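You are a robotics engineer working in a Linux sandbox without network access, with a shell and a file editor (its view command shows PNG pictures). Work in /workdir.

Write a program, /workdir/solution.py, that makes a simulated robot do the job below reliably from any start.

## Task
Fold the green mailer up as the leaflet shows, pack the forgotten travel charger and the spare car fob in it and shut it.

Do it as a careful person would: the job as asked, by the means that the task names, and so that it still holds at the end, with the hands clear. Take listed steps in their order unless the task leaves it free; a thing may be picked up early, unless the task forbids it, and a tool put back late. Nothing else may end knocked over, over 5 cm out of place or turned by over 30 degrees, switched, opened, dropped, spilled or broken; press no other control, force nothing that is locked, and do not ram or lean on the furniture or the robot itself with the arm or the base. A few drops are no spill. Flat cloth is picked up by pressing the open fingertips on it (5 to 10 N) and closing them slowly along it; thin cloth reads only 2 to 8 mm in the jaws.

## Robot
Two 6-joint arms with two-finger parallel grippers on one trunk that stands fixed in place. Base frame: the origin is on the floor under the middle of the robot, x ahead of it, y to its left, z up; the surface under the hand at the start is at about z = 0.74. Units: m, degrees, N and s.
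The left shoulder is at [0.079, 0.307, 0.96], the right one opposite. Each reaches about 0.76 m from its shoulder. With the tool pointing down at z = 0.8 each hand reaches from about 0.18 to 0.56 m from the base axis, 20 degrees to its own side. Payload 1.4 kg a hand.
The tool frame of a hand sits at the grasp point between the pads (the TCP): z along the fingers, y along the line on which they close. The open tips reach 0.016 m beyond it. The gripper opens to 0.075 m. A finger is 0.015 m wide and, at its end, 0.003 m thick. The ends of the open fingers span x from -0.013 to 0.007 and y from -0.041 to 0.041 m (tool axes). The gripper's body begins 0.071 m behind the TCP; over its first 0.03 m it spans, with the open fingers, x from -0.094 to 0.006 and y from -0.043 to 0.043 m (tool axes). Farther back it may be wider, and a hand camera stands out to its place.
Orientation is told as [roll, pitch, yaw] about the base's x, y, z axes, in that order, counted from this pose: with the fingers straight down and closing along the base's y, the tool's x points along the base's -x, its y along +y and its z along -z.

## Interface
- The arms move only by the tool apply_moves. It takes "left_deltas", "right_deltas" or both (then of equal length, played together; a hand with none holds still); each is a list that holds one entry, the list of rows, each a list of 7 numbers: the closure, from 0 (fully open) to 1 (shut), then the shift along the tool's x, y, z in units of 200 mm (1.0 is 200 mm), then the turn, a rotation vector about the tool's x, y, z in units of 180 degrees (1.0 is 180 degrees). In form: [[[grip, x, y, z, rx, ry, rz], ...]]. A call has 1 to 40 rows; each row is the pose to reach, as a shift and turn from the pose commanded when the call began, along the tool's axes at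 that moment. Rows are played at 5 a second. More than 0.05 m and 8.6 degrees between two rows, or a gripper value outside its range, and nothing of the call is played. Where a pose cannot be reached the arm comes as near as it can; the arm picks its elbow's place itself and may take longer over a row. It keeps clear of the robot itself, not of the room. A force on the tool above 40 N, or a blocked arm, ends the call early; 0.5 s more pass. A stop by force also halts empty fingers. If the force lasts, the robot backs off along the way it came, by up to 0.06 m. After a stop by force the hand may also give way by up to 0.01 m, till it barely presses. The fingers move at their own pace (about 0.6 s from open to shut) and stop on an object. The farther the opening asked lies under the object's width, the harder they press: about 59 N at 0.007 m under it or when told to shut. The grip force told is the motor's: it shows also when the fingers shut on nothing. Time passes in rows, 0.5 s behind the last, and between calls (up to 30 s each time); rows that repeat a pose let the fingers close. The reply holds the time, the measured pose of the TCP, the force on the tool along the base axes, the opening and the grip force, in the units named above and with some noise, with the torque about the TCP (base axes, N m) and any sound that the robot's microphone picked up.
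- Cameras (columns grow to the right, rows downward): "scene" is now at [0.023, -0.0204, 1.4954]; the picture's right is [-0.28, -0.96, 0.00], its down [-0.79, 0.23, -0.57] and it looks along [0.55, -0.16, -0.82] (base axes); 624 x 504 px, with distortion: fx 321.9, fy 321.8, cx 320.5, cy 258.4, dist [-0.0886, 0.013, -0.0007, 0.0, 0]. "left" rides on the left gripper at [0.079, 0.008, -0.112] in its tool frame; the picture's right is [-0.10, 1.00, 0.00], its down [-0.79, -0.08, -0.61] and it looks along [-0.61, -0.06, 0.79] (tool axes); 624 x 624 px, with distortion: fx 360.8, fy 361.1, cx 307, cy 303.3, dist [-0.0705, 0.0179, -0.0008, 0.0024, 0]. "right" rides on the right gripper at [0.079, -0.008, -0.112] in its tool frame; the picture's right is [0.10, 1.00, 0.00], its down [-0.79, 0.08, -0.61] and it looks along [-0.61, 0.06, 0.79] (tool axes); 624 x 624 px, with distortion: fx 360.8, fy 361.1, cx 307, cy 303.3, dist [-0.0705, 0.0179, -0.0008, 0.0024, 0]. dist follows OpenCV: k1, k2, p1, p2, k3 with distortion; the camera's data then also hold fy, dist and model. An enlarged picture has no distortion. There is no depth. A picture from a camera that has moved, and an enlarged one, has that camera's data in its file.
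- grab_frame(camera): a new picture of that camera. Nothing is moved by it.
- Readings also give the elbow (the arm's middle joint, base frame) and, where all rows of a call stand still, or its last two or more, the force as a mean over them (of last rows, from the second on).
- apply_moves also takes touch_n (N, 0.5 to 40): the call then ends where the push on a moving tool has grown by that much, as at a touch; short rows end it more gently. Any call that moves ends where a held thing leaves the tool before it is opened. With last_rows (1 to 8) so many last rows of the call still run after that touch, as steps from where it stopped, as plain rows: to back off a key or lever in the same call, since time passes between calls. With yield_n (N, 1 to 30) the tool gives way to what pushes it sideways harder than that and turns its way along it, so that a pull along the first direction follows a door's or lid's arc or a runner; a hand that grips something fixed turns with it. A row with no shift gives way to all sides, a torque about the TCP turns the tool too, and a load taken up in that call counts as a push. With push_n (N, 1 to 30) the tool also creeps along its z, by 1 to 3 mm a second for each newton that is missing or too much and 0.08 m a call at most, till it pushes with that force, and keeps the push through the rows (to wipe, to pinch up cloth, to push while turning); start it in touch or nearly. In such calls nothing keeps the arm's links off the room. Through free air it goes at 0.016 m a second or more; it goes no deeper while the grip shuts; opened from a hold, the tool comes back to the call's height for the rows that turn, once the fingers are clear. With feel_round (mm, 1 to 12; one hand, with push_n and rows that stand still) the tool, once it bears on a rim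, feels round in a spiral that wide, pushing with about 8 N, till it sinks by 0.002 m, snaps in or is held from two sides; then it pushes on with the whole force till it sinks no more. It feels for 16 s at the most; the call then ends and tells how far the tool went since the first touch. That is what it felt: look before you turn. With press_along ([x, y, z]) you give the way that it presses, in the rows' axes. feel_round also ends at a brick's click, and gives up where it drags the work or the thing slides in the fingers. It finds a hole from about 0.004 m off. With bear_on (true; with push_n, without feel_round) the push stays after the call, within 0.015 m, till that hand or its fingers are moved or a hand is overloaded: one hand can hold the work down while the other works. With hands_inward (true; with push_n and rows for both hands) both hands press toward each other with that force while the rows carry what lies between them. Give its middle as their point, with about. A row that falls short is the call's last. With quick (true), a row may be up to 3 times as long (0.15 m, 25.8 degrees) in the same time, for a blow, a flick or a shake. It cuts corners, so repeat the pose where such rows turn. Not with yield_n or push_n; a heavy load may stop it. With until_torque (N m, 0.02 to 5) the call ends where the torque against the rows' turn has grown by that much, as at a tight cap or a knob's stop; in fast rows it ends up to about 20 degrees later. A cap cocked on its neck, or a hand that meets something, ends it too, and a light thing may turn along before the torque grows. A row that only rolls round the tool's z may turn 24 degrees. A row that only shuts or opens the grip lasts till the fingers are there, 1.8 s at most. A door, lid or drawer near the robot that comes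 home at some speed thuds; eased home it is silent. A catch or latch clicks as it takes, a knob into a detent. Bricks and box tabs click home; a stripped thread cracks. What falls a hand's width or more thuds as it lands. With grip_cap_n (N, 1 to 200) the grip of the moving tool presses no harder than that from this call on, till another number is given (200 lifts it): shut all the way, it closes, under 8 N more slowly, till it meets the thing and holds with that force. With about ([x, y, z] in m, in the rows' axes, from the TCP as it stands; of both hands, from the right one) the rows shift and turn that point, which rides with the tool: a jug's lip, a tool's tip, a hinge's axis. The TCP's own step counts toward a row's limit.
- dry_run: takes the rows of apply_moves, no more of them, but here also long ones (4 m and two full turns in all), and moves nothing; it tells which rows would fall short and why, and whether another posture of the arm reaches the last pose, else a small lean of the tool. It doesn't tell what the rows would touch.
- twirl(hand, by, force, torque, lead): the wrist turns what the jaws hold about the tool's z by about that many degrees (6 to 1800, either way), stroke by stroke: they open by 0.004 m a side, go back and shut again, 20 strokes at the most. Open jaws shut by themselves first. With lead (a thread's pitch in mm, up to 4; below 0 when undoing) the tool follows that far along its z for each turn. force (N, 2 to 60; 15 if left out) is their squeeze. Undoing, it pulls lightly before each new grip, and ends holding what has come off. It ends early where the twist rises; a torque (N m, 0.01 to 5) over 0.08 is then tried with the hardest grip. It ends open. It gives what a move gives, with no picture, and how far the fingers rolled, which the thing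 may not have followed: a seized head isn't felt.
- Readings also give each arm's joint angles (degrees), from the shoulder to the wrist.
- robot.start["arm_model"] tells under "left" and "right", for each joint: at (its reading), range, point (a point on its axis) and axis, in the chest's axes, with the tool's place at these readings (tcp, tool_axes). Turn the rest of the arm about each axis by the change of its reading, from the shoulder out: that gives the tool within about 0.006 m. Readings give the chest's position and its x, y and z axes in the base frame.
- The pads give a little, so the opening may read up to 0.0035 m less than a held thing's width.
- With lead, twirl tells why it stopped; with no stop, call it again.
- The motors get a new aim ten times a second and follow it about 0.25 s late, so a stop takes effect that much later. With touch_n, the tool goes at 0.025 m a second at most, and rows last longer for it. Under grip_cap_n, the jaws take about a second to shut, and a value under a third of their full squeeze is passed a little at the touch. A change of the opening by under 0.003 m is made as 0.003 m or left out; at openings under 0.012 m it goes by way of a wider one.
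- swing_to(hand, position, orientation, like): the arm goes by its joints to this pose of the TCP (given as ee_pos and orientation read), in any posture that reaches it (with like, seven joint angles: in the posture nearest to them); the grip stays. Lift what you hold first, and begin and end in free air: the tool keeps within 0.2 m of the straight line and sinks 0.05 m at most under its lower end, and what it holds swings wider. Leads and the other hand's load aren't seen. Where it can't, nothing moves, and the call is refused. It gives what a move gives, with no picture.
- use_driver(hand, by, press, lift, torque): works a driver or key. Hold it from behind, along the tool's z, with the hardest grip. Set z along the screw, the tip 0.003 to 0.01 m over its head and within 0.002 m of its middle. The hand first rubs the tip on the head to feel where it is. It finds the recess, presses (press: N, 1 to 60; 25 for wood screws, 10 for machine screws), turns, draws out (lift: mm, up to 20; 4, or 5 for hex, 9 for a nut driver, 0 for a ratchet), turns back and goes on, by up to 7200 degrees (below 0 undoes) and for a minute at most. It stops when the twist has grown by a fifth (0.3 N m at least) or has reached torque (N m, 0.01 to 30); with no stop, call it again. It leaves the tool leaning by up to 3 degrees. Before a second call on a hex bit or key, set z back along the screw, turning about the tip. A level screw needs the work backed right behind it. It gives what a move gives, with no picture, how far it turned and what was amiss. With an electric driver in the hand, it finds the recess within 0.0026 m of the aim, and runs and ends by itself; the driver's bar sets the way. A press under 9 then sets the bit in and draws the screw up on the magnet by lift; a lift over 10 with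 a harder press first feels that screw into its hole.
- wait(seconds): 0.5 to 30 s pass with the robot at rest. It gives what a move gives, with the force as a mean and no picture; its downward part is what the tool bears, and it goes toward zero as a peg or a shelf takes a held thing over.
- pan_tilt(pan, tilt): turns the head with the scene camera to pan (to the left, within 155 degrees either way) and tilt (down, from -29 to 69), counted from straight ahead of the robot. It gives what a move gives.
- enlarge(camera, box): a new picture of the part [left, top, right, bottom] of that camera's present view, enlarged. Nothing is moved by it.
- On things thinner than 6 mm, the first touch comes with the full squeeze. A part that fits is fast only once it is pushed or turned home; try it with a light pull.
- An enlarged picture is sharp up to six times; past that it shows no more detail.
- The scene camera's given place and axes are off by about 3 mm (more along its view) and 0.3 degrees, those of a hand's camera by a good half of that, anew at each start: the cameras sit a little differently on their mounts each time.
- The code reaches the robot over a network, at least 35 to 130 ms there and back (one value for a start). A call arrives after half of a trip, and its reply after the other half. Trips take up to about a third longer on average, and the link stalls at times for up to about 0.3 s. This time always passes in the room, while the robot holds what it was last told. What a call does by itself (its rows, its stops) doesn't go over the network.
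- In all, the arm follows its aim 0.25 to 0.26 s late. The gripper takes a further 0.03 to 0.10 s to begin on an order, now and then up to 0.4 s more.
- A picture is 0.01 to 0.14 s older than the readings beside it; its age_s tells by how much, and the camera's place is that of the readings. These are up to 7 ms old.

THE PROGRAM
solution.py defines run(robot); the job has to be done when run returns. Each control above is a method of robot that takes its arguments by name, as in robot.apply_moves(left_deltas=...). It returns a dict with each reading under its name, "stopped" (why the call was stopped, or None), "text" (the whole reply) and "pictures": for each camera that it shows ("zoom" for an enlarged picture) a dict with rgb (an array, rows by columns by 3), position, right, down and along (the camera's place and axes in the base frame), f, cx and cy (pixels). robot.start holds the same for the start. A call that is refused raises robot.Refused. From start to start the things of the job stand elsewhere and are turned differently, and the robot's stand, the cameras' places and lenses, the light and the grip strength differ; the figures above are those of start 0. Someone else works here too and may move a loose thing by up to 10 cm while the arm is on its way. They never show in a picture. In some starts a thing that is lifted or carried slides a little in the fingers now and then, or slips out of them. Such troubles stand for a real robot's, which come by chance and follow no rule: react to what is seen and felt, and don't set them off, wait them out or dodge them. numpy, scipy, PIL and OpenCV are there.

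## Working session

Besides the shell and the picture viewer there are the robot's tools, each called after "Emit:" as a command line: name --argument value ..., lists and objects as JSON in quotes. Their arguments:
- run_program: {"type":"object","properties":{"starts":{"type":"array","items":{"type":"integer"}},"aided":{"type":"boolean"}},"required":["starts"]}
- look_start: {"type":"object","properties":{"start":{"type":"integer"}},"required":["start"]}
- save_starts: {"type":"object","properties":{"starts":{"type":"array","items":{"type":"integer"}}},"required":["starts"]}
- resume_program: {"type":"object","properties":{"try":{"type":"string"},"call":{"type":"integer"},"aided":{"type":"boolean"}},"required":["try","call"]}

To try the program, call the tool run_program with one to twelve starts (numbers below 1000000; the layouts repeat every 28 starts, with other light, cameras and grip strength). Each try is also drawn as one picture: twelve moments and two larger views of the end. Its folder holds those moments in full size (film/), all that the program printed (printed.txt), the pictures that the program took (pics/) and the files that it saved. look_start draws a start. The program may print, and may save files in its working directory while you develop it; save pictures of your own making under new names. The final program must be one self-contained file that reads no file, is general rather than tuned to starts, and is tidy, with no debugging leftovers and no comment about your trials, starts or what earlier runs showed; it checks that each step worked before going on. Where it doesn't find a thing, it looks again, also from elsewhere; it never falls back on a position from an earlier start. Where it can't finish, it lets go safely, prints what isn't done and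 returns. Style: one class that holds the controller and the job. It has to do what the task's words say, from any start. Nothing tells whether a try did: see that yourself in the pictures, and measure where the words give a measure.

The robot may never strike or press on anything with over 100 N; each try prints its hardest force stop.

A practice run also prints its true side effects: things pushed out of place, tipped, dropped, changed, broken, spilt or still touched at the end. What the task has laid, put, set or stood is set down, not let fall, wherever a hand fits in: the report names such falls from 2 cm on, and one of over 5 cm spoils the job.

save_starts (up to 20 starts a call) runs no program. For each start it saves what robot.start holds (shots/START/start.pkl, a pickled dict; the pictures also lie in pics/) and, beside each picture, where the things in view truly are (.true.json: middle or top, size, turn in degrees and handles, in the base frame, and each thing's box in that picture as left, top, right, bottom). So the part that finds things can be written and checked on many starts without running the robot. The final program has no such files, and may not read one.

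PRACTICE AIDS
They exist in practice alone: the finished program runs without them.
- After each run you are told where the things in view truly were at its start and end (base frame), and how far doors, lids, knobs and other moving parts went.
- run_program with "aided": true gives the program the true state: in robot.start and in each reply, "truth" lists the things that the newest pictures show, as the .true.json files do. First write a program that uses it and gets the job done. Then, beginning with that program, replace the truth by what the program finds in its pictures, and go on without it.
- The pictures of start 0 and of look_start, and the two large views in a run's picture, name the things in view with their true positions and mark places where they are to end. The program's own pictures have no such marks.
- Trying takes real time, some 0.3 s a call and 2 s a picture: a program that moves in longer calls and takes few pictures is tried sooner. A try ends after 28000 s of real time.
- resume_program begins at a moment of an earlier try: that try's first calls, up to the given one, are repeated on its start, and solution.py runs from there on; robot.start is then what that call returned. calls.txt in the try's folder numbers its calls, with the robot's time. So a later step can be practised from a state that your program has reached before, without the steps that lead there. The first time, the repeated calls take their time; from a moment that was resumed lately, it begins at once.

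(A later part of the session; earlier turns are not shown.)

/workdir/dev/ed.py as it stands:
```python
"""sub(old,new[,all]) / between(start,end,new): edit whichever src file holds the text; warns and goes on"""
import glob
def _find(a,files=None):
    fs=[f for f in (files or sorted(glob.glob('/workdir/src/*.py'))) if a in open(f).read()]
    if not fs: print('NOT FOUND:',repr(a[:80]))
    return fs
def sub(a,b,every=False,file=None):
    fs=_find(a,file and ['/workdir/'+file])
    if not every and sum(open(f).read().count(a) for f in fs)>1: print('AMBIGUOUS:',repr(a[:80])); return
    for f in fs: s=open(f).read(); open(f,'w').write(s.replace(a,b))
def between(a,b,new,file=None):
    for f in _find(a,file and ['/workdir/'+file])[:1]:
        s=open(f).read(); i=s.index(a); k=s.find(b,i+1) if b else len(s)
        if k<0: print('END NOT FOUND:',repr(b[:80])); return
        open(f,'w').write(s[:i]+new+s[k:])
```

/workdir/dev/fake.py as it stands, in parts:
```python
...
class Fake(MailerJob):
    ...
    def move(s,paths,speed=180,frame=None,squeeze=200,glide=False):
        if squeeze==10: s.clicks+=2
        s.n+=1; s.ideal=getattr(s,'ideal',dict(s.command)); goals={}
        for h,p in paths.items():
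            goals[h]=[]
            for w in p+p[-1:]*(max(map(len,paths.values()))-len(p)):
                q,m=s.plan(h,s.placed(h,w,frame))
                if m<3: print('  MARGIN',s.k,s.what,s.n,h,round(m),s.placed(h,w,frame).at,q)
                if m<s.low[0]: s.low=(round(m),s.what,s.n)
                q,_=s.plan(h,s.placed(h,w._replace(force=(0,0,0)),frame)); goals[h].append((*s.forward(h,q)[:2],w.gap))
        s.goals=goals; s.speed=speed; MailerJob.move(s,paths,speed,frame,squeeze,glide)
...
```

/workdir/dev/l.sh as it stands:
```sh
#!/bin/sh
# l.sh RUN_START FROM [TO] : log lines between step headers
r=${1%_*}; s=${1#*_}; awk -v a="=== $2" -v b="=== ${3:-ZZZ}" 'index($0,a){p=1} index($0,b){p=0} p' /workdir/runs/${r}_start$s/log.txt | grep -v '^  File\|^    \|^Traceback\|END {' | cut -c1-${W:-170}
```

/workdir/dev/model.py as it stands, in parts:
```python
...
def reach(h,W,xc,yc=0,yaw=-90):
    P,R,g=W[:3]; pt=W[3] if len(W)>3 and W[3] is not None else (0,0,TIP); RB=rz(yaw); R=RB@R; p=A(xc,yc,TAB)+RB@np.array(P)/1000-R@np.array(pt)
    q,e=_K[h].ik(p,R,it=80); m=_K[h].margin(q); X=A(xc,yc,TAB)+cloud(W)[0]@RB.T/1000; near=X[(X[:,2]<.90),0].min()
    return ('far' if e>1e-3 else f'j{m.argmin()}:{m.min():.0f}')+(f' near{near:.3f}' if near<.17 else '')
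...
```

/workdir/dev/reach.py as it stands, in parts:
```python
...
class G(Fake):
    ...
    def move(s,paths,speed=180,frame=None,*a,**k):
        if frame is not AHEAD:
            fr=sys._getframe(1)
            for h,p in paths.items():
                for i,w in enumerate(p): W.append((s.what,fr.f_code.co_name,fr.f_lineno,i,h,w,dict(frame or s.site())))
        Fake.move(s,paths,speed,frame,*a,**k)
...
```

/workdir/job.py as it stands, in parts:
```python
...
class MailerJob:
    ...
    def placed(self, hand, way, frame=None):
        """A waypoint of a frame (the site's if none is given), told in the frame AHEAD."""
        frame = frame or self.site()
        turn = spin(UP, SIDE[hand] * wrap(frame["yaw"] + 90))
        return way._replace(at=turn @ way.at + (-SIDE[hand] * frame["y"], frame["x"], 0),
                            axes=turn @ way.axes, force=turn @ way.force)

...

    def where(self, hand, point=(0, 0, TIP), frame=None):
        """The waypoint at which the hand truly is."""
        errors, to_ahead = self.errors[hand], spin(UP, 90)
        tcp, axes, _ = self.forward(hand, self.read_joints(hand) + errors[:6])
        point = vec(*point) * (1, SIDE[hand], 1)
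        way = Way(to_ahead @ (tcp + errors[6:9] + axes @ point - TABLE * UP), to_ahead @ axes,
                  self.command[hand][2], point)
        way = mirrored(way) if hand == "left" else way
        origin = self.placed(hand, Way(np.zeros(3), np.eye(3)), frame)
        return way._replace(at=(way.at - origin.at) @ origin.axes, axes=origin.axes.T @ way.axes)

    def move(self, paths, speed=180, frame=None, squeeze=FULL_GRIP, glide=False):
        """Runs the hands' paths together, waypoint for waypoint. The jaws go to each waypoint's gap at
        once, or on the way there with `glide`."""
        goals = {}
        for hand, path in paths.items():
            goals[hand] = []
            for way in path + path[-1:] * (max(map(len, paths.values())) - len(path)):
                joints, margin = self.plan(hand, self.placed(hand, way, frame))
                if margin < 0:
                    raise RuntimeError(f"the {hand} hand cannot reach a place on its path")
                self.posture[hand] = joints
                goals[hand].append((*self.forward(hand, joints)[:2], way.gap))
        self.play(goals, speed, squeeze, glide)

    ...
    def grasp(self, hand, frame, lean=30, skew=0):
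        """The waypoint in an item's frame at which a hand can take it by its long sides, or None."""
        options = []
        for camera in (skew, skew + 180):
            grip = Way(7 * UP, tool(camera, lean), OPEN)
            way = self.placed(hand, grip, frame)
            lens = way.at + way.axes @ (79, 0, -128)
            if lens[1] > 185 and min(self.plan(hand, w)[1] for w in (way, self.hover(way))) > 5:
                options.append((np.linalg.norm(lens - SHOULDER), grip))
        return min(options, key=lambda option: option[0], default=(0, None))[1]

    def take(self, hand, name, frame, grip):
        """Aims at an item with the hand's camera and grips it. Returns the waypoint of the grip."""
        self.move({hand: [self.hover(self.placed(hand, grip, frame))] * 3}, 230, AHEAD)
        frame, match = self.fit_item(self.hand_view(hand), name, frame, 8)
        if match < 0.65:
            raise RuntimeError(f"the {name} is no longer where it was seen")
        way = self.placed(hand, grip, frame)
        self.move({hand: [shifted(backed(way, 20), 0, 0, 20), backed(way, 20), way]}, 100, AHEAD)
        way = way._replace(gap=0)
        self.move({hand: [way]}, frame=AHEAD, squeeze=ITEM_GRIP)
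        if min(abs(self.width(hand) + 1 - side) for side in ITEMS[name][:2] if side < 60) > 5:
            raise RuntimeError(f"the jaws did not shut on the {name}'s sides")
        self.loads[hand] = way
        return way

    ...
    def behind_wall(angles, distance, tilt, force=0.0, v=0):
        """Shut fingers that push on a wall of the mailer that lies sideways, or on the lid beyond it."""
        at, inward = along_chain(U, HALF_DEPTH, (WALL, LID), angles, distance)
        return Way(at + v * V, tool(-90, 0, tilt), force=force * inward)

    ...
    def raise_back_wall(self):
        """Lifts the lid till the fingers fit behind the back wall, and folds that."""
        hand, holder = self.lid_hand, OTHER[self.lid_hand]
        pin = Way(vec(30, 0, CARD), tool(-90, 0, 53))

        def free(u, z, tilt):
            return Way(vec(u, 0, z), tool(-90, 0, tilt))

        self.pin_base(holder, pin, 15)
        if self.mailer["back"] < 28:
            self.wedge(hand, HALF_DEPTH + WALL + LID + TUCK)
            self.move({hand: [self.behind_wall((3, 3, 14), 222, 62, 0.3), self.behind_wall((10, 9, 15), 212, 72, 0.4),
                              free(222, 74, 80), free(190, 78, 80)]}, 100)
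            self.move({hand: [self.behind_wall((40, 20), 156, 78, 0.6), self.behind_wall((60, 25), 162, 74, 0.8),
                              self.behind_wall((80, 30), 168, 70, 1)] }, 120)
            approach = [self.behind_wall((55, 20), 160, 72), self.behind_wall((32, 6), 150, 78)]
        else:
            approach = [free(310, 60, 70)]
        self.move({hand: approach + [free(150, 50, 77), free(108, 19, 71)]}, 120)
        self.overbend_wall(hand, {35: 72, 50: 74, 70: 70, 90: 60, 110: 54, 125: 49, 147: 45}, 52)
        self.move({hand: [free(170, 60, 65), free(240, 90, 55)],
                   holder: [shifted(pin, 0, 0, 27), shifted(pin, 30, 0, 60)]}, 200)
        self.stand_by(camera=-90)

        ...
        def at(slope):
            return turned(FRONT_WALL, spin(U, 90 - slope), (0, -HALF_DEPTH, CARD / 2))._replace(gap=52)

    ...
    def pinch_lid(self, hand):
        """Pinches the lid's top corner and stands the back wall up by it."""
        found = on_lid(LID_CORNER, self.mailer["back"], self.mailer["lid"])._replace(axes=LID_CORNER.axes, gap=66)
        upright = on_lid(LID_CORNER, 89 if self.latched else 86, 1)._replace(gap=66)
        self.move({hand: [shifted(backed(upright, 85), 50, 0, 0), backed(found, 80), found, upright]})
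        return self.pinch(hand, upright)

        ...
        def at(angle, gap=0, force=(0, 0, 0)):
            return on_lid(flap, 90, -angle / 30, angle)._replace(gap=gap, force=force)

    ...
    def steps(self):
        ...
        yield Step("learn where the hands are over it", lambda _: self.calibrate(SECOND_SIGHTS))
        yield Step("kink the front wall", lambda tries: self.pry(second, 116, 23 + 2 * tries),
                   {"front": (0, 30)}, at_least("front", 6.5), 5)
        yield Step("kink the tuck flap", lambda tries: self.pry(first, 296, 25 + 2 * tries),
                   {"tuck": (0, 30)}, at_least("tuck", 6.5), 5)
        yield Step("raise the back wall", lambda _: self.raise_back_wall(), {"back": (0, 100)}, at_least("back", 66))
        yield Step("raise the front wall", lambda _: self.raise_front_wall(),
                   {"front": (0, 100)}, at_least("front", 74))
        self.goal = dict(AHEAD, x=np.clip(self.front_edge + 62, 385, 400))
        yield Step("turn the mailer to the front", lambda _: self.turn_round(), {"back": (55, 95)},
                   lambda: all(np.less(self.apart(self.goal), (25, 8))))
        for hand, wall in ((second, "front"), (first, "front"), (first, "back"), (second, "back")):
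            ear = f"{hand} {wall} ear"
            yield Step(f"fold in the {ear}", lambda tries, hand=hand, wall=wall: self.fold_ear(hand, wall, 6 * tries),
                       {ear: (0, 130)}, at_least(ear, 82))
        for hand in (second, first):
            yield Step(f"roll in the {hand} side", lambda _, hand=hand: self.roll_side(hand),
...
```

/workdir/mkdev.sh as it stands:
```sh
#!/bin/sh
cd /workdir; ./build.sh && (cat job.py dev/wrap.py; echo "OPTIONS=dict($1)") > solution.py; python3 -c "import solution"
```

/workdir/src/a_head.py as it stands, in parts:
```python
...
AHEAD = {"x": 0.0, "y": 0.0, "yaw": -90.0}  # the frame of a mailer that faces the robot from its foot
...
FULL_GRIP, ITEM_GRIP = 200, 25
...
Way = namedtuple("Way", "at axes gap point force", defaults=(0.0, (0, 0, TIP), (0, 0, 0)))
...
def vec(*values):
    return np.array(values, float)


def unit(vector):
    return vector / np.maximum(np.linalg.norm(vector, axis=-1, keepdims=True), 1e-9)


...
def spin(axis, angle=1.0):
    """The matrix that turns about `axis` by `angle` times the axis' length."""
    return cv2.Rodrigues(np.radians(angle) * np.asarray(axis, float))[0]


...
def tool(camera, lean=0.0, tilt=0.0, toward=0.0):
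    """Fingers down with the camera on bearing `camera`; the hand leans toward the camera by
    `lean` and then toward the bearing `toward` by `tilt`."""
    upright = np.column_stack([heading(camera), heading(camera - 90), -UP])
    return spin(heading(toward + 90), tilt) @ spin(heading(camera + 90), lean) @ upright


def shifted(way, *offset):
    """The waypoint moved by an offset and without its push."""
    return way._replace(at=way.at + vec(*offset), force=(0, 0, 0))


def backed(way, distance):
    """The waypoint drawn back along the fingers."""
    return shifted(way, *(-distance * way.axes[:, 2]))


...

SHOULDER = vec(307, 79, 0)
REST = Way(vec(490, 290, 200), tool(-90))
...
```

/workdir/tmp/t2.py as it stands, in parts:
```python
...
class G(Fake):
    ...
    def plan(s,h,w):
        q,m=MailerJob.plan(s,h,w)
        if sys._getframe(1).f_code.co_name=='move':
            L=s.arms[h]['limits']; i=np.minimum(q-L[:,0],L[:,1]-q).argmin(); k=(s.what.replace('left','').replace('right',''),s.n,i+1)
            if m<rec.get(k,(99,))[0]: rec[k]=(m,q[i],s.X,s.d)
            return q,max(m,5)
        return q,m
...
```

```bash
cd /workdir; PYTHONPATH=dev python3 - <<'X'
from ed import *
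sub('''    def where(self''','''    def joints_for(self, hand, way):
        """The joint angles for a waypoint of the frame AHEAD. At the end of its reach the hand leans a little."""
        axis = unit(np.cross(SHOULDER - way.at, way.axes[:, 2]))
        for lean in (0, 4, -4, 8, -8, 12, -12, 16):
            joints, margin = self.plan(hand, way._replace(axes=spin(axis, lean) @ way.axes))
            if margin > 1:
                return joints
        raise RuntimeError(f"the {hand} hand cannot reach a place on its path")

    def where(self''')
between('''                joints, margin = self.plan(hand, self.placed(hand, way, frame))''','''                goals[hand].append''','''                joints = self.posture[hand] = self.joints_for(hand, self.placed(hand, way, frame))
''')
sub('SHOULDER = vec(307, 79, 0)','SHOULDER = vec(307, 79, 220)')
sub('np.linalg.norm(lens - SHOULDER)','np.linalg.norm((lens - SHOULDER)[:2])')
sub('''        def free(u, z, tilt):
            return Way(vec(u, 0, z), tool(-90, 0, tilt))''','''        def free(u, z, tilt, lean=0):
            return Way(vec(u, 0, z), tool(-90, lean, tilt))''')
sub('free(222, 74, 80), free(190, 78, 80)','free(222, 74, 80, 8), free(190, 78, 80, 4)')
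sub('self.behind_wall((80, 30), 168, 70, 1)] }','self.behind_wall((80, 30), 168, 70, 1)]}')
sub('shifted(backed(upright, 85), 50, 0, 0)','shifted(backed(upright, 85), 50, -20, 0)')
sub('np.clip(self.front_edge + 62, 385, 400)','np.clip(self.front_edge + 59, 385, 395)')
sub('''        way = way._replace(gap=0)
        self.move({hand: [way]}, frame=AHEAD, squeeze=ITEM_GRIP)''','''        if self.where(hand, frame=AHEAD).at[2] > way.at[2] + 7:
            raise RuntimeError(f"the fingers did not get down beside the {name}")
        way = way._replace(gap=0)
        self.move({hand: [way]}, frame=AHEAD, squeeze=ITEM_GRIP)''')
sub("q,m=s.plan(h,s.placed(h,w,frame))\n","q,m=s.plan(h,s.placed(h,w,frame)); s.joints_for(h,s.placed(h,w,frame))\n",file='dev/fake.py')
sub("q,_=s.plan(h,s.placed(h,w._replace(force=(0,0,0)),frame))","q=s.joints_for(h,s.placed(h,w._replace(force=(0,0,0)),frame))",file='dev/fake.py')
sub("if frame is not AHEAD:","if frame is not AHEAD and not s.what.startswith('learn'):",file='dev/reach.py')
X
./mkdev.sh ""; python3 dev/reach.py; python3 dev/fake.py 17,13 | cut -c1-150
```

```text
raise the back wall    raise_back_wall:1076[1] r at[258.   0.  67.] max x 400 q[-12.  72.  60.  87.  23. -42.]
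fold in the right back pinch_lid:1139[0] l at[168.  50. 224.] max x 398 q[  4.  35.  63.  83.  45. -89.]
bend the left wing     overbend_flap:1190[1] l at[195.  77. 169.] max x 373 q[ -6.  64.  40.  91.  31. -18.]
bend the tuck flap     kink_tuck:1268[3] l at[ 55.  42. 183.] min x 382 q[ 22.  28. 161. -83.  51. -84.]
  17 clear the charger out of the way [3/8] l:leaflet 12@7
  17 raise the front wall [7/13] arms tip/fin 19@12
  17 raise the front wall [8/7] arms tip/fin 24@0
The mailer is folded, packed and shut.
17 t508 edge 332.0 802.0 (8, 'clear the fob out of the way', 2) ['take cl cam15 lean45 at(638,25,28)', 'parked [616. 252.]', 'take fr cam165 lean30 at
  13 clear the charger out of the way [3/6] l:plate 15@4
  13 raise the front wall [7/13] arms fin/tip 20@12
  13 raise the front wall [8/7] arms fin/tip 25@0
The mailer is folded, packed and shut.
13 t490 edge 196.0 666.0 (8, 'raise the back wall', 6) ['take cl cam30 lean10 at(268,414,-12)', 'parked [556. 372.]', 'take fr cam180 lean30 at(528,-3
```

Emit:
run_program --starts '[26,17,13]' --aided true

```text
start 26: the program ran to its end; ended at 446 s after 239 calls; force stops 2, the hardest at 52 N; side effects: none; picture: runs/052_start26/film.png
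truly, at the start (base frame, m): green mailer middle [0.391, 0.058, 0.741], turned -167.0 degrees; forgotten travel charger middle [0.384, 0.519, 0.75], turned 21.0 degrees; green mailer inside top [0.392, 0.054, 0.743], turned -167.0 degrees; spare car fob middle [0.504, -0.335, 0.748], turned 76.0 degrees; green mailer tuck flap middle [0.449, -0.202, 0.741], turned to -0.0 degrees (shut 90.0, open 0.0); green mailer right lid wing middle [0.323, -0.143, 0.741], turned to 0.0 degrees (shut 90.0, open 0.0); green mailer lid middle [0.43, -0.119, 0.741], turned to -0.0 degrees (shut 90.0, open 0.0)
truly, at the end (base frame, m): green mailer middle [0.485, 0.192, 0.795], turned -101.0 degrees; forgotten travel charger middle [0.384, 0.519, 0.75], turned 21.0 degrees; green mailer inside top [0.488, 0.191, 0.791], turned -101.0 degrees; spare car fob middle [0.566, -0.327, 0.748], turned -1.0 degrees; green mailer left front ear middle [0.52, 0.28, 0.837], turned to 89.5 degrees (shut 90.0, open 0.0); green mailer left outer wall middle [0.533, 0.281, 0.807], turned to 89.7 degrees (shut 90.0, open 0.0); green mailer left inner wall middle [0.534, 0.273, 0.807], turned to 101.0 degrees (shut 90.0, open 0.0); green mailer front wall middle [0.494, 0.19, 0.862], turned to 87.7 degrees (shut 90.0, open 0.0); green mailer left wall top middle [0.564, 0.272, 0.819], turned to 78.3 degrees (shut 90.0, open 0.0); green mailer left back ear middle [0.544, 0.275, 0.776], turned to 89.5 degrees (shut 90.0, open 0.0); green mailer back wall middle [0.537, 0.182, 0.753], turned to 88.5 degrees (shut 90.0, open 0.0); green mailer left lid wing middle [0.64, 0.274, 0.783], turned to -1.3 degrees (shut 90.0, open 0.0)
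truly, parts that move: green mailer tuck flap turns from 90 (shut) to 0 (open) degrees: -0 at the start, -0 to 32.2 on the way, 1.6 at the end; green mailer right lid wing turns from 90 (shut) to 0 (open) degrees: 0 at the start, 0 to 1.4 on the way, 1 at the end; green mailer lid turns from 90 (shut) to 0 (open) degrees: -0 at the start, -10.6 to 10.7 on the way, 0.1 at the end; green mailer front wall turns from 90 (shut) to 0 (open) degrees: 0 at the start, 0 to 139.6 on the way, 87.7 at the end; green mailer right front ear turns from 90 (shut) to 0 (open) degrees: -0 at the start, -9.6 to 149.8 on the way, 86.7 at the end; green mailer left front ear turns from 90 (shut) to 0 (open) degrees: -0 at the start, -9.6 to 147.9 on the way, 89.5 at the end; green mailer back wall turns from 90 (shut) to 0 (open) degrees: -0 at the start, -0.1 to 139.6 on the way, 88.5 at the end; green mailer right back ear turns from 90 (shut) to 0 (open) degrees: 0 at the start, -9.4 to 162.8 on the way, 94.5 at the end
roll in the left side: a move was cut short: a pose was out of reach
while drawing back, a move was cut short: stopped in row 3 (left hand): the force on the tool passed its limit at 40 N (the readings are from after the stop); the commanded pose is now the measured one
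while drawing back, a move was cut short: a pose was out of reach
roll in the left side: a move was cut short: a pose was out of reach
while drawing back, a move was cut short: a pose was out of reach
while drawing back, a move was cut short: a pose was out of reach
roll in the left side: a move was cut short: a pose was out of reach
while drawing back, a move was cut short: a pose was out of reach
while drawing back, a move was cut short: a pose was out of reach
while drawing back, a move was cut short: a pose was out of reach
while drawing back, a move was cut short: stopped in row 6 (left hand): the held thing left the tool; the commanded pose is now the measured one
while drawing back, a move was cut short: a pose was out of reach
Not done: roll in the left side and all after it (the mailer does not look as it should).

start 17: the program ran to its end; ended at 125 s after 117 calls; force stops 0; side effects: none; picture: runs/052_start17/film.png
truly, at the start (base frame, m): green mailer middle [0.456, -0.157, 0.741], turned -103.0 degrees; forgotten travel charger middle [0.638, 0.025, 0.75], turned 28.0 degrees; green mailer inside top [0.46, -0.158, 0.743], turned -103.0 degrees; spare car fob middle [0.55, -0.478, 0.748], turned 73.0 degrees; green mailer right inner wall middle [0.409, -0.354, 0.741], turned to 0.0 degrees (shut 90.0, open 0.0); green mailer right wall top middle [0.418, -0.319, 0.741], turned to 0.0 degrees (shut 90.0, open 0.0); green mailer right front ear middle [0.341, -0.251, 0.741], turned to -0.0 degrees (shut 90.0, open 0.0); green mailer right outer wall middle [0.426, -0.283, 0.741], turned to -0.0 degrees (shut 90.0, open 0.0); green mailer left inner wall middle [0.503, 0.041, 0.741], turned to 0.0 degrees (shut 90.0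, open 0.0)
truly, at the end (base frame, m): green mailer middle [0.456, -0.157, 0.741], turned -103.0 degrees; forgotten travel charger middle [0.735, 0.013, 0.75], turned 23.0 degrees; green mailer inside top [0.46, -0.158, 0.743], turned -103.0 degrees; spare car fob middle [0.55, -0.478, 0.748], turned 73.0 degrees; green mailer right inner wall middle [0.409, -0.354, 0.741], turned to 0.0 degrees (shut 90.0, open 0.0); green mailer right wall top middle [0.418, -0.319, 0.741], turned to 0.0 degrees (shut 90.0, open 0.0); green mailer right front ear middle [0.341, -0.251, 0.741], turned to -0.0 degrees (shut 90.0, open 0.0); green mailer right outer wall middle [0.426, -0.283, 0.741], turned to -0.0 degrees (shut 90.0, open 0.0); green mailer right back ear middle [0.516, -0.293, 0.741], turned to 0.0 degrees (shut 90.0, open 0.0); green mailer front wall middle [0.368, -0.136, 0.741], turned to 0.0 degrees (shut 90.0, open 0.0); green mailer right lid wing middle [0.606, -0.305, 0.741], turned to 0.0 degrees (shut 90.0, open 0.0)
truly, parts that move: green mailer right inner wall turns from 90 (shut) to 0 (open) degrees: 0 at the start, 0 to 0 on the way, 0 at the end; green mailer right wall top turns from 90 (shut) to 0 (open) degrees: 0 at the start, 0 to 0 on the way, 0 at the end; green mailer right front ear turns from 90 (shut) to 0 (open) degrees: -0 at the start, -0 to -0 on the way, -0 at the end; green mailer right outer wall turns from 90 (shut) to 0 (open) degrees: -0 at the start, -0 to -0 on the way, -0 at the end; green mailer left inner wall turns from 90 (shut) to 0 (open) degrees: 0 at the start, 0 to 0 on the way, 0 at the end; green mailer right back ear turns from 90 (shut) to 0 (open) degrees: 0 at the start, 0 to 0 on the way, 0 at the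 end; green mailer front wall turns from 90 (shut) to 0 (open) degrees: 0 at the start, 0 to 0 on the way, 0 at the end; green mailer right lid wing turns from 90 (shut) to 0 (open) degrees: 0 at the start, 0 to 0 on the way, 0 at the end
clear the charger out of the way: the jaws did not shut on the charger's sides
clear the charger out of the way: the charger is not to be seen
clear the charger out of the way: the charger is not to be seen
clear the charger out of the way: the charger is out of reach
clear the charger out of the way: the charger is out of reach
clear the charger out of the way: the charger is not to be seen
Not done: clear the charger out of the way and all after it (it did not work in several tries).

start 13: the program ran to its end; ended at 442 s after 233 calls; force stops 0; side effects: none; picture: runs/052_start13/film.png
truly, at the start (base frame, m): green mailer middle [0.448, 0.016, 0.741], turned -12.0 degrees; forgotten travel charger middle [0.268, 0.414, 0.75], turned -12.0 degrees; green mailer inside top [0.449, 0.02, 0.743], turned -12.0 degrees; spare car fob middle [0.528, -0.344, 0.748], turned -66.0 degrees; green mailer left back ear middle [0.35, 0.128, 0.741], turned to 0.0 degrees (shut 90.0, open 0.0); green mailer left wall top middle [0.284, 0.05, 0.741], turned to 0.0 degrees (shut 90.0, open 0.0); green mailer left outer wall middle [0.321, 0.043, 0.741], turned to -0.0 degrees (shut 90.0, open 0.0); green mailer left inner wall middle [0.249, 0.057, 0.741], turned to 0.0 degrees (shut 90.0, open 0.0); green mailer left lid wing middle [0.377, 0.215, 0.741], turned to 0.0 degrees (shut 90.0, open 0.0); green mailer back wall middle [0.466, 0.106, 0.741], turned to -0.0 degrees (shut 90.0, open 0.0); green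 mailer left front ear middle [0.314, -0.048, 0.741], turned to -0.0 degrees (shut 90.0, open 0.0); green mailer lid middle [0.484, 0.193, 0.741], turned to -0.0 degrees (shut 90.0, open 0.0); green mailer tuck flap middle [0.502, 0.277, 0.741], turned to -0.0 degrees (shut 90.0, open 0.0); green mailer front wall middle [0.43, -0.073, 0.741], turned to 0.0 degrees (shut 90.0, open 0.0); green mailer right back ear middle [0.582, 0.08, 0.741], turned to 0.0 degrees (shut 90.0, open 0.0); green mailer right lid wing middle [0.592, 0.171, 0.741], turned to 0.0 degrees (shut 90.0, open 0.0)
truly, at the end (base frame, m): green mailer middle [0.383, -0.214, 0.741], turned -70.0 degrees; forgotten travel charger middle [0.343, 0.466, 0.75], turned 33.0 degrees; green mailer inside top [0.386, -0.213, 0.743], turned -70.0 degrees; spare car fob middle [0.55, -0.336, 0.748], turned -4.0 degrees; green mailer right front ear middle [0.383, -0.313, 0.775], turned to 89.5 degrees (shut 90.0, open 0.0); green mailer right wall top middle [0.414, -0.302, 0.809], turned to 81.9 degrees (shut 90.0, open 0.0); green mailer right lid wing middle [0.478, -0.296, 0.865], turned to 0.5 degrees (shut 90.0, open 0.0); green mailer right outer wall middle [0.415, -0.305, 0.775], turned to 89.6 degrees (shut 90.0, open 0.0); green mailer right inner wall middle [0.413, -0.298, 0.776], turned to 97.4 degrees (shut 90.0, open 0.0); green mailer right back ear middle [0.445, -0.29, 0.774], turned to 89.5 degrees (shut 90.0, open 0.0); green mailer front wall middle [0.327, -0.234, 0.775], turned to 87.9 degrees (shut 90.0, open 0.0); green mailer tuck flap middle [0.438, -0.194, 0.95], turned to 10.1 degrees (shut 90.0, open 0.0); green mailer lid middle [0.44, -0.193, 0.864], turned to -0.5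 degrees (shut 90.0, open 0.0); green mailer back wall middle [0.438, -0.194, 0.775], turned to 88.3 degrees (shut 90.0, open 0.0); green mailer left front ear middle [0.319, -0.136, 0.775], turned to 85.3 degrees (shut 90.0, open 0.0); green mailer left back ear middle [0.382, -0.116, 0.774], turned to 92.2 degrees (shut 90.0, open 0.0)
truly, parts that move: green mailer left back ear turns from 90 (shut) to 0 (open) degrees: 0 at the start, -7.1 to 159.2 on the way, 92.2 at the end; green mailer left wall top turns from 90 (shut) to 0 (open) degrees: 0 at the start, 0 to 0.2 on the way, 0.1 at the end; green mailer left outer wall turns from 90 (shut) to 0 (open) degrees: -0 at the start, -0 to 4.1 on the way, 0.3 at the end; green mailer left inner wall turns from 90 (shut) to 0 (open) degrees: 0 at the start, 0 to 0.3 on the way, 0.1 at the end; green mailer left lid wing turns from 90 (shut) to 0 (open) degrees: 0 at the start, 0 to 0.2 on the way, 0 at the end; green mailer back wall turns from 90 (shut) to 0 (open) degrees: -0 at the start, -0 to 138.5 on the way, 88.3 at the end; green mailer left front ear turns from 90 (shut) to 0 (open) degrees: -0 at the start, -11.4 to 147.4 on the way, 85.3 at the end; green mailer lid turns from 90 (shut) to 0 (open) degrees: -0 at the start, -1.2 to 10.8 on the way, -0.5 at the end
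roll in the right side: a move was cut short: a pose was out of reach
while drawing back, a move was cut short: a pose was out of reach
while drawing back, a move was cut short: a pose was out of reach
roll in the right side: a move was cut short: a pose was out of reach
while drawing back, a move was cut short: a pose was out of reach
while drawing back, a move was cut short: a pose was out of reach
while drawing back, a move was cut short: a pose was out of reach
while drawing back, a move was cut short: a pose was out of reach
roll in the right side: the right hand cannot reach a place on its path
Not done: roll in the right side and all after it (it did not work in several tries).
```

```bash
cd /workdir; W=210 dev/l.sh 052_26 "fold in the left front" | awk '/WITHDRAW/{c++} c<2' | head -92
```

```text
[118 t212] === fold in the left front ear (wall 487)
[119 t217]  l[123,-79,22] e[-1,1,1] F[-1,1,1] | 
[120 t220]  l[65,-31,22] e[-1,-8,-2] F[1,1,0] |  LFE148
[122 t227]  l[183,-31,57] e[1,-2,-3] F[-1,0,-1] |  LFE86
[123 t229]  l[270,375,175] e[-2,-2,-3] F[1,0,-1] | 
[124 t229] LOOK(0.6s) x384(+3.8) y-2(+3.6) yaw-91(-0.6) F85(-2) B75(+0) T11(-1) LFE90(+3)
[124 t229] === fold in the right front ear (wall 527)
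[125 t232]  r[30,-62,115] e[2,-2,-3] F[1,0,-1] |  F83
[126 t234]  r[270,375,175] e[-1,0,1] F[-1,0,-1] | 
[127 t234] LOOK(0.3s) x384(+3.5) y-2(+3.2) yaw-90(-0.4) F81(-2) B75(+1) T12(-0) LFE89(+3)
[128 t237]  l[30,-64,42] e[-2,0,1] F[0,0,1] | 
[129 t238]  l[30,-60,43] e[-1,0,0] F[0,0,2] w2.2 |  F86
[130 t240]  l[30,-60,43] e[0,-1,-1] F[1,0,6] w2.2 | 
[131 t240] LOOK(0.2s) x384(+2.6) y-2(+3.4) yaw-91(-0.5) F85(-1) B74(+0) T12(-0) LFE89(+3)
[132 t242]  r[123,-79,22] e[-1,2,2] F[0,-1,1] | 
[133 t245]  r[65,-30,22] e[-2,-7,-1] F[-1,-2,1] |  RFE150 B74
[135 t252]  r[183,-30,57] e[0,-2,-3] F[-1,0,2] |  RFE87
[136 t254]  r[270,375,175] e[-2,-2,-2] F[-2,0,-1] | 
[137 t254] LOOK(0.6s) x384(+3.5) y-1(+3.3) yaw-90(+0.0) F85(-2) B74(+0) T12(-0) LFE89(+3) RFE89(+2)
[137 t254] === fold in the right back ear (wall 593)
[138 t257]  l[29,-61,117] e[1,-1,-3] F[1,-1,0] |  F83
[139 t259]  l[270,375,175] e[0,-2,-1] F[-3,-1,0] | 
[140 t259] LOOK(0.3s) x385(+3.6) y-1(+3.2) yaw-90(-0.0) F81(-2) B74(+1) T12(+0) LFE89(+3) RFE90(+2) RO-3(-3)
[141 t262]  l[58,67,164] e[1,0,-4] F[-4,0,0] |  B76
[142 t264]  l[58,67,164] e[1,-2,-2] F[-1,-1,0] w2.2 |  x375 y-3 T3 B84
[143 t265]  l[58,67,164] e[1,-2,-4] F[2,0,6] w2.2 | 
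[144 t265] LOOK(0.3s) x378(+3.5) y1(+3.8) yaw-90(-0.2) F81(-2) B85(+1) LFE90(+4) RFE90(+2)
[145 t270]  r[123,79,22] e[0,0,0] F[0,-1,1] | 
[146 t273]  r[60,34,22] e[0,5,3] F[-1,-1,0] |  RBE163
[148 t281]  r[183,30,57] e[0,-2,-2] F[1,0,-1] |  RBE95
[149 t283]  r[270,375,175] e[0,-1,-2] F[0,0,0] | 
[150 t283] LOOK(0.8s) x378(+3.9) y1(+3.4) yaw-91(-0.5) F81(-2) B84(+1) LFE90(+3) RFE90(+2) RBE99(+4) RO-4(-4)
[150 t283] === fold in the left back ear (wall 680)
[151 t287]  l[121,75,224] e[1,-1,-4] F[-1,0,-1] |  T9 B81
[152 t288]  l[270,375,175] e[0,0,0] F[2,1,0] | 
[153 t288] LOOK(0.2s) x378(+3.8) y1(+3.0) yaw-90(-0.4) F81(-2) B81(+0) T7(-2) LFE89(+3) RFE90(+3) RBE97(+2) RO-4(-4)
[154 t293]  r[58,67,164] e[1,2,1] F[0,0,0] | 
[155 t294]  r[58,67,164] e[1,0,0] F[-1,-1,2] w2.2 |  x371 T3 B84
[156 t296]  r[58,67,164] e[1,0,-1] F[0,-1,6] w2.2 | 
[157 t296] LOOK(0.3s) x375(+3.7) y1(+3.3) yaw-91(+0.1) F81(-2) B84(+0) LFE89(+3) RFE90(+2) RBE98(+3) RO-4(-4)
[158 t301]  l[123,79,22] e[0,1,1] F[1,1,0] |  L2
[159 t304]  l[60,35,22] e[1,6,3] F[-1,1,2] |  x369 LBE160
[161 t312]  l[183,31,57] e[-1,-2,-3] F[1,1,0] |  LBE94
[162 t315]  l[270,375,175] e[1,-1,-2] F[2,0,0] | 
[163 t315] LOOK(0.7s) x373(+3.3) y0(+3.4) yaw-90(-0.1) F80(-2) B84(+1) LFE89(+3) LBE96(+2) LO-3(-3) RFE90(+3) RBE98(+3) RO-4(-4)
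[163 t315] === roll in the left side (wall 771)
[164 t316]  r[71,67,165] e[-1,2,2] F[0,1,0] w2.2 |  x372 tilt3 RO3
[165 t318]  l[255,0,40] e[-1,-1,0] F[-2,-1,1] | 
[166 t320]  l[218,0,6] e[1,-1,-2] F[1,0,0] | 
[167 t321]  r[59,67,163] e[1,0,0] F[2,-2,8] w2.2 |  tilt0 LO5 LR3 LI2
[168 t323]  l[140,0,114] e[1,1,-2] F[2,2,-1] |  LO61 LR8 LI7
[169 t325]  l[47,0,93] e[2,1,1] F[-2,2,2] |  LFE95 LBE96 LO91 LR51 LI14
[170 t326]  l[43,0,55] e[1,2,2] F[-2,2,2] |  LBE94 LR79 LI34
[171 t328]  l[69,0,23] e[0,5,4] F[0,-1,1] w30.4 |  LFE89 LBE89 LO89 LR82 LI75
[172 t328]  l[88,0,18] e[-2,6,9] F[-2,1,7] w8.3 |  LR67 LI113
[173 t331]  l[91,10,24] e[1,-4,0] F[-1,1,20] w9.6 |  LR77 LI103
[174 t334]   !! left hand out of reach, approached as far as the arm can: row 12 (row 12: the arm would meet the robot's body; short by 0.007 m and 1.0 degrees)
[174 t334]  l[91,10,24] e[1,-4,0] F[2,-1,15] w9.3 | 
[174 t334] WITHDRAW
RuntimeError: a move was cut short: a pose was out of reach
[175 t335]   !! stopped in row 3 (left hand): the force on the tool passed its limit at 40 N (the readings are from after the stop); the commanded pose is now the measured one
[181 t346]   !! right hand out of reach, approached as far as the arm can: row 5 (row 5: joint 4 at its end (1 is at the shoulder); short by 0.028 m and 0.0 degrees)
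[183 t347] LOOK(3.0s) x394(+3.4) y17(+3.8) yaw-94(-0.6) F81(-2) B84(-0) T7(-2) LFE81(-8) LBE80(-9) LO91(+1) LR55(-21) LI65(-38) RFE89(+2) RBE95(+0)
[184 t354]  r[58,67,164] e[1,1,1] F[-1,0,0] |  x391 y13 yaw-93 T9 L0 RO0
[185 t356]  r[58,67,164] e[1,0,1] F[0,0,1] w2.2 |  x389 y15 T3
[186 t357]  r[58,67,164] e[1,-1,-1] F[1,0,6] w2.2 | 
[187 t357] LOOK(0.2s) x392(+3.8) y18(+2.8) yaw-94(-0.2) F82(-1) B84(-0) LFE81(-8) LBE80(-10) LO91(+1) LR55(-21) LI65(-38) RFE89(+2) RBE96(+1)
[188 t359]  r[71,67,165] e[-1,1,2] F[2,0,2] w2.2 |  tilt3 RO3
[189 t361]  l[255,0,40] e[0,0,0] F[-2,-1,1] | 
[190 t363]  l[218,0,6] e[1,-2,-2] F[2,2,-2] | 
[191 t364]  r[59,67,163] e[0,0,0] F[0,-2,8] w2.2 |  tilt0
[192 t366]  l[140,0,114] e[-2,-2,0] F[2,1,-1] | 
[193 t367]  l[47,0,93] e[2,-4,-3] F[-2,1,0] | 
[194 t369]  l[43,0,55] e[7,-6,-6] F[0,1,1] | 
[195 t370]  l[69,0,23] e[11,-6,-5] F[-1,1,1] | 
[196 t371]  l[88,0,18] e[1,-4,1] F[-1,1,4] w8.3 | 
[197 t373]  l[94,0,17] e[0,-5,-1] F[-4,2,20] w9.6 | 
[198 t377]   !! left hand out of reach, approached as far as the arm can: row 15 (row 15: the arm would meet the robot's body; short by 0.005 m and 1.0 degrees)
[198 t377]   !! heard: click, click
[198 t377]  l[94,0,17] e[1,-8,-7] F[1,-2,20] w9.3 |  F85 LR80 LI100
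```

```bash
cd /workdir; W=210 dev/l.sh 052_17 "clear the charger" | head -24;  W=210 dev/l.sh 052_13 "clear the charger" | head -12; W=250 dev/l.sh 052_13 "roll in" | head -22
```

```text
[23 t28] === clear the charger out of the way (wall 78)
[24 t31]  l[490,290,200] e[-1,0,0] F[-1,-1,1] r[490,290,200] e[-1,1,0] F[-2,2,-1] | 
[26 t31] item charger [634.8  26.3  27.3] err [-3.2  1.3 -0.7] 0.99
[27 t35]  l[22,614,103] e[0,0,4] F[-1,-1,0] | 
[28 t35] item charger [640.8  27.8  29.3] err [2.8 2.8 1.3] 0.99
[29 t38]  l[28,641,7] e[0,-1,2] F[-4,2,0] |  charger[735, 13, 23, 10]
[30 t42]  l[28,641,7] e[0,0,1] F[0,0,0] | 
[30 t42] WITHDRAW
RuntimeError: the jaws did not shut on the charger's sides
[36 t51] LOOK(0.2s) x454(-1.7) y-153(+3.7) yaw-104(-0.7) RBE-4(-4)
[37 t52]  l[490,290,200] e[0,-1,2] F[0,0,0] r[490,290,200] e[-1,1,0] F[-1,0,0] | 
[39 t53]  l[300,290,290] e[0,0,-1] F[0,0,-1] r[300,290,290] e[-1,0,-2] F[-1,-1,-2] | 
[43 t57]  l[490,290,200] e[-1,-1,0] F[-1,-1,0] r[490,290,200] e[-1,0,1] F[-1,1,-1] | 
[47 t61]  l[490,290,200] e[-1,-1,1] F[0,-1,0] r[490,290,200] e[-1,0,1] F[0,-1,0] | 
[50 t64] WITHDRAW
RuntimeError: the charger is not to be seen
[53 t65] LOOK(0.3s) x454(-1.9) y-153(+3.7) yaw-104(-0.7) RBE-4(-4)
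[54 t66]  l[490,290,200] e[-1,-1,1] F[-1,-1,-1] r[490,290,200] e[-1,0,1] F[-1,0,-1] | 
[56 t68]  l[300,290,290] e[0,-1,-2] F[1,1,-2] r[300,290,290] e[-2,1,-1] F[1,0,0] | 
[60 t72]  l[490,290,200] e[-1,-1,0] F[-2,-2,-1] r[490,290,200] e[-1,-1,0] F[-1,1,-1] | 
[64 t76]  l[490,290,200] e[0,-1,1] F[-1,0,0] r[490,290,200] e[-1,-1,0] F[-1,1,0] | 
[67 t78] WITHDRAW
RuntimeError: the charger is not to be seen
[70 t80] LOOK(0.2s) x454(-1.7) y-153(+3.8) yaw-104(-0.7) RBE-4(-4)
[23 t30] === clear the charger out of the way (wall 78)
[24 t32]  l[490,290,200] e[-1,0,-2] F[0,-1,0] r[490,290,200] e[1,-1,-1] F[-1,1,0] | 
[26 t32] item charger [272.  413.6 -11.5] err [ 4.  -0.4  0.5] 0.99
[27 t35]  l[417,268,112] e[1,-1,1] F[1,0,0] | 
[28 t35] item charger [268.  418.3 -11.5] err [0.  4.3 0.5] 0.99
[29 t37]  l[418,268,7] e[1,-1,1] F[0,0,2] | 
[30 t40]  l[418,268,7] e[-1,-2,-1] F[0,0,0] w41.6 |  charger[259, 420, -41, 10]
[31 t42]  l[480,352,23] e[-1,1,-1] F[0,0,1] w41.6 |  charger[345, 467, 33, 26]
[32 t44]  l[480,352,7] e[-2,-1,-1] F[0,-1,4] w41.6 |  charger[343, 466, 33, 11]
[33 t46]  l[480,347,112] e[-2,-1,-2] F[1,1,-1] | 
[34 t48]  l[490,290,200] e[-2,-1,-1] F[2,1,1] r[490,290,200] e[1,-1,-1] F[0,0,0] | 
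[36 t48] item charger [346.6 466.6  32.7] err [ 3.6  0.6 -0.3] 0.98
[173 t334] === roll in the right side (wall 792)
[174 t336]  l[69,67,164] e[-1,0,1] F[2,0,1] w2.1 |  tilt4 LO4
[175 t338]  r[255,0,40] e[0,0,1] F[-1,0,2] | 
[176 t340]  r[218,0,6] e[1,-1,-2] F[1,-2,0] | 
[177 t341]  l[57,67,162] e[0,-1,0] F[-1,2,4] w2.1 |  tilt0 RO5 RR3 RI3
[178 t344]  r[140,0,114] e[1,-1,-2] F[1,-1,-1] |  RO62 RR8 RI7
[179 t345]  r[47,0,93] e[2,0,1] F[-1,-2,1] |  RBE98 RFE97 RO91 RR52 RI14
[180 t347]  r[43,0,55] e[2,1,2] F[-1,-1,2] |  RBE96 RR82 RI32
[181 t348]  r[69,0,23] e[-1,3,2] F[0,1,3] |  RBE89 RFE89 RO89 RR83 RI76
[182 t349]  r[88,0,18] e[-1,4,7] F[-2,-2,5] w8.3 |  y4 RR68 RI112
[183 t352]  r[91,8,23] e[1,-6,-9] F[3,1,12] w9.1 |  B83 RR80 RI100
[184 t355]   !! right hand out of reach, approached as far as the arm can: row 12 (row 12: the arm would meet the robot's body; short by 0.005 m and 1.0 degrees)
[184 t355]  r[91,8,23] e[2,-7,-8] F[2,2,10] w9.4 | 
[184 t355] WITHDRAW
RuntimeError: a move was cut short: a pose was out of reach
[185 t358]   !! heard: click, click
[187 t360]   !! left hand out of reach, approached as far as the arm can: row 5 (row 5: joint 4 at its end (1 is at the shoulder); short by 0.029 m and 0.0 degrees)
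[189 t363]   !! right hand out of reach, approached as far as the arm can: row 6 (row 6: the arm would meet the robot's body; short by 0.023 m and 0.0 degrees)
[194 t369] RELOCATE x341(+4.3) y-26(+3.9) yaw-94(-0.5) F82(-6) B83(-5) L4(+4) T3(-8) LFE88(+3) LBE94(+2) RFE87(-2) RBE95(+6) RO-2(-92) RR2(-82) RI2(-93)
[195 t369] LOOK(6.7s) x345(+7.6) y-30(+0.4) yaw-93(+0.7) F86(-1) B88(+0) T9(-1) LFE87(+2) LBE94(+1) RFE81(-9) RBE80(-10) RO91(+1) RR90(+6) RI5(-90)
[196 t381]  l[58,67,164] e[-1,-1,0] F[-2,1,-1] |  x337 y-30 yaw-94 LO0 B88 L-0 T10 F88 RR84 RI95
[197 t382]  l[58,67,164] e[-1,-2,1] F[-1,-1,2] w2.1 |  x335 tilt3 T3
```

```bash
cd /workdir; for r in 039 040; do echo "== $r"; sed -n '3,30p' runs/${r}_start26/solution.py | cut -c1-260; cut -c1-200 runs/${r}_start26/printed.txt | tail -16; done; grep -n "seat\|click\|squeeze" runs/041_start26/printed.txt | cut -c1-200; sed -n '172,176p' runs/052_start26/calls.txt | cut -c1-200
```

```text
== 039
def body(b):
    b.fix(); h='left'; zoom=lambda: b.zoom(b.oB+A(0,.07,.05),.12)
    W=lambda z,N=0:((90,0,z),tool(-90,0,0,35),1,None,(0,0,-N))
    W=lambda z,N=0:((91,0,z),tool(0,sig=0),1,None,(0,0,-N))
    W=lambda z,N=0:((78,0,z-6),tool(-90,65,0),1,None,(0,0,-N))
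    sgo(b,h,[W(100),W(80)]); b.say('over',[h])
    for N in (3,7,12,20):
        sgo(b,h,[W(72,N)],v=.06); b.say('press%d'%N,[h]); b.zoom(b.oB+A(0,.07,.05),.12) if N==20 else 0
    sgo(b,h,[W(100),((200,0,150),tool(-90,30,0),1)]); b.say('off',[h]); zoom()
run=main(body,26,('038',107))
if __name__=='__main__':
    os.chdir('/tmp'); run(Fake(26))
[109 t185 w6] over l[-79,1,75] e[-1,1,1] F[0,1,1] | box[10,2]-4 B82 F84 LBE90 LFE90 LI110 LO90 LT69
[110 t186 w8] press3 l[-78,0,73] e[0,0,7] F[-1,0,5] | box[10,2]-4 B82 F84 LBE90 LFE90 LI110 LO90 LT69
[111 t187 w11] press7 l[-79,0,72] e[-1,0,6] F[-1,-1,8] | box[10,2]-4 B82 F84 LBE90 LFE90 LI110 LO90 LT69
[112 t188 w13] press12 l[-79,0,70] e[-1,0,4] F[-1,-1,14] | box[10,2]-4 B82 F84 LBE90 LFE90 LI110 LO90 LT69
[113 t189 w17] press20 l[-80,-1,69] e[-2,-1,3] F[-2,0,22] | box[10,2]-4 B83 F84 LBE90 LFE90 LI109 LO90 LT70
[115 t192 w23] off l[-200,-2,148] e[0,-2,-2] F[0,-1,-2] | box[8,0]-4 LBE90 LFE90 LI109 LO90 LT70
== 040
def body(b):
    h='left'; zoom=lambda: b.zoom(b.oB+A(0,.07,.05),.12)
    P,R=b.true(h); print(P)
    for cap,N in ((10,8),(10,16),(10,26),(16,34)):
        b.go(left=[(P-A(0,0,4),R,1,None,(0,0,-N))],grip_cap_n=cap,v=.1); b.say('push%d'%N,[h]); print(b.last[h+'_grip_width'],b.last[h+'_grip_force'])
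        if b.true(h)[0][2]<6: break
    b.go(left=[(P,R,.5)]*2+[(P+70*Z,R,.5),((-200,-20,150),R,.5)]); b.say('off',[h]); zoom()
run=main(body,26,('038',103))
if __name__=='__main__':
    os.chdir('/tmp'); run(Fake(26))
[-89.9746   8.5086  25.1545]
[105 t178 w7] push8 l[-91,7,24] e[-1,-1,2] F[-1,-4,11] | box[4,-9]-1 B84 F84 L1 LBE90 LFE90 LI110 LO90 LT70 T5
0.009 14.5
  !! heard: click, click
[106 t180 w16] push16 l[-91,5,20] e[-1,-4,-1] F[0,-1,18] | box[4,-9]-1 B86 F87 LBE90 LFE90 LI99 LO90 LT81 T5
0.0093 11.3
  !! left hand out of reach, approached as far as the arm can: row 3 (row 3: the arm would meet the robot's body; short by 0.017 m and 3.0 degrees)
None
[107 t181 w22] FAIL l[-93,0,11] e[-3,-9,-10] F[1,1,19] | box[4,-9]0 B86 F88 L-2 LBE90 LFE90 LI98 LO90 LT83 T5
18:[127 t225 w161] squeeze r[82,6,27] e[-6,6,10] F[-2,0,4] | box[-3,2]1 B86 LBE90 LFE90 LI99 LO90 LT81 RBE90 RFE90 RI109 RO90 RT71
20:  !! heard: click, click
21:[128 t227 w172] seat r[87,7,24] e[1,-4,-1] F[-1,-1,17] | box[-3,2]1 B88 LBE90 LFE90 LI99 LO90 LT81 RBE90 RFE90 RI99 RO90 RT81
172 328.5 s apply_moves
173 330.7 s apply_moves
174 333.6 s apply_moves
175 335.0 s apply_moves
176 337.4 s apply_moves
```

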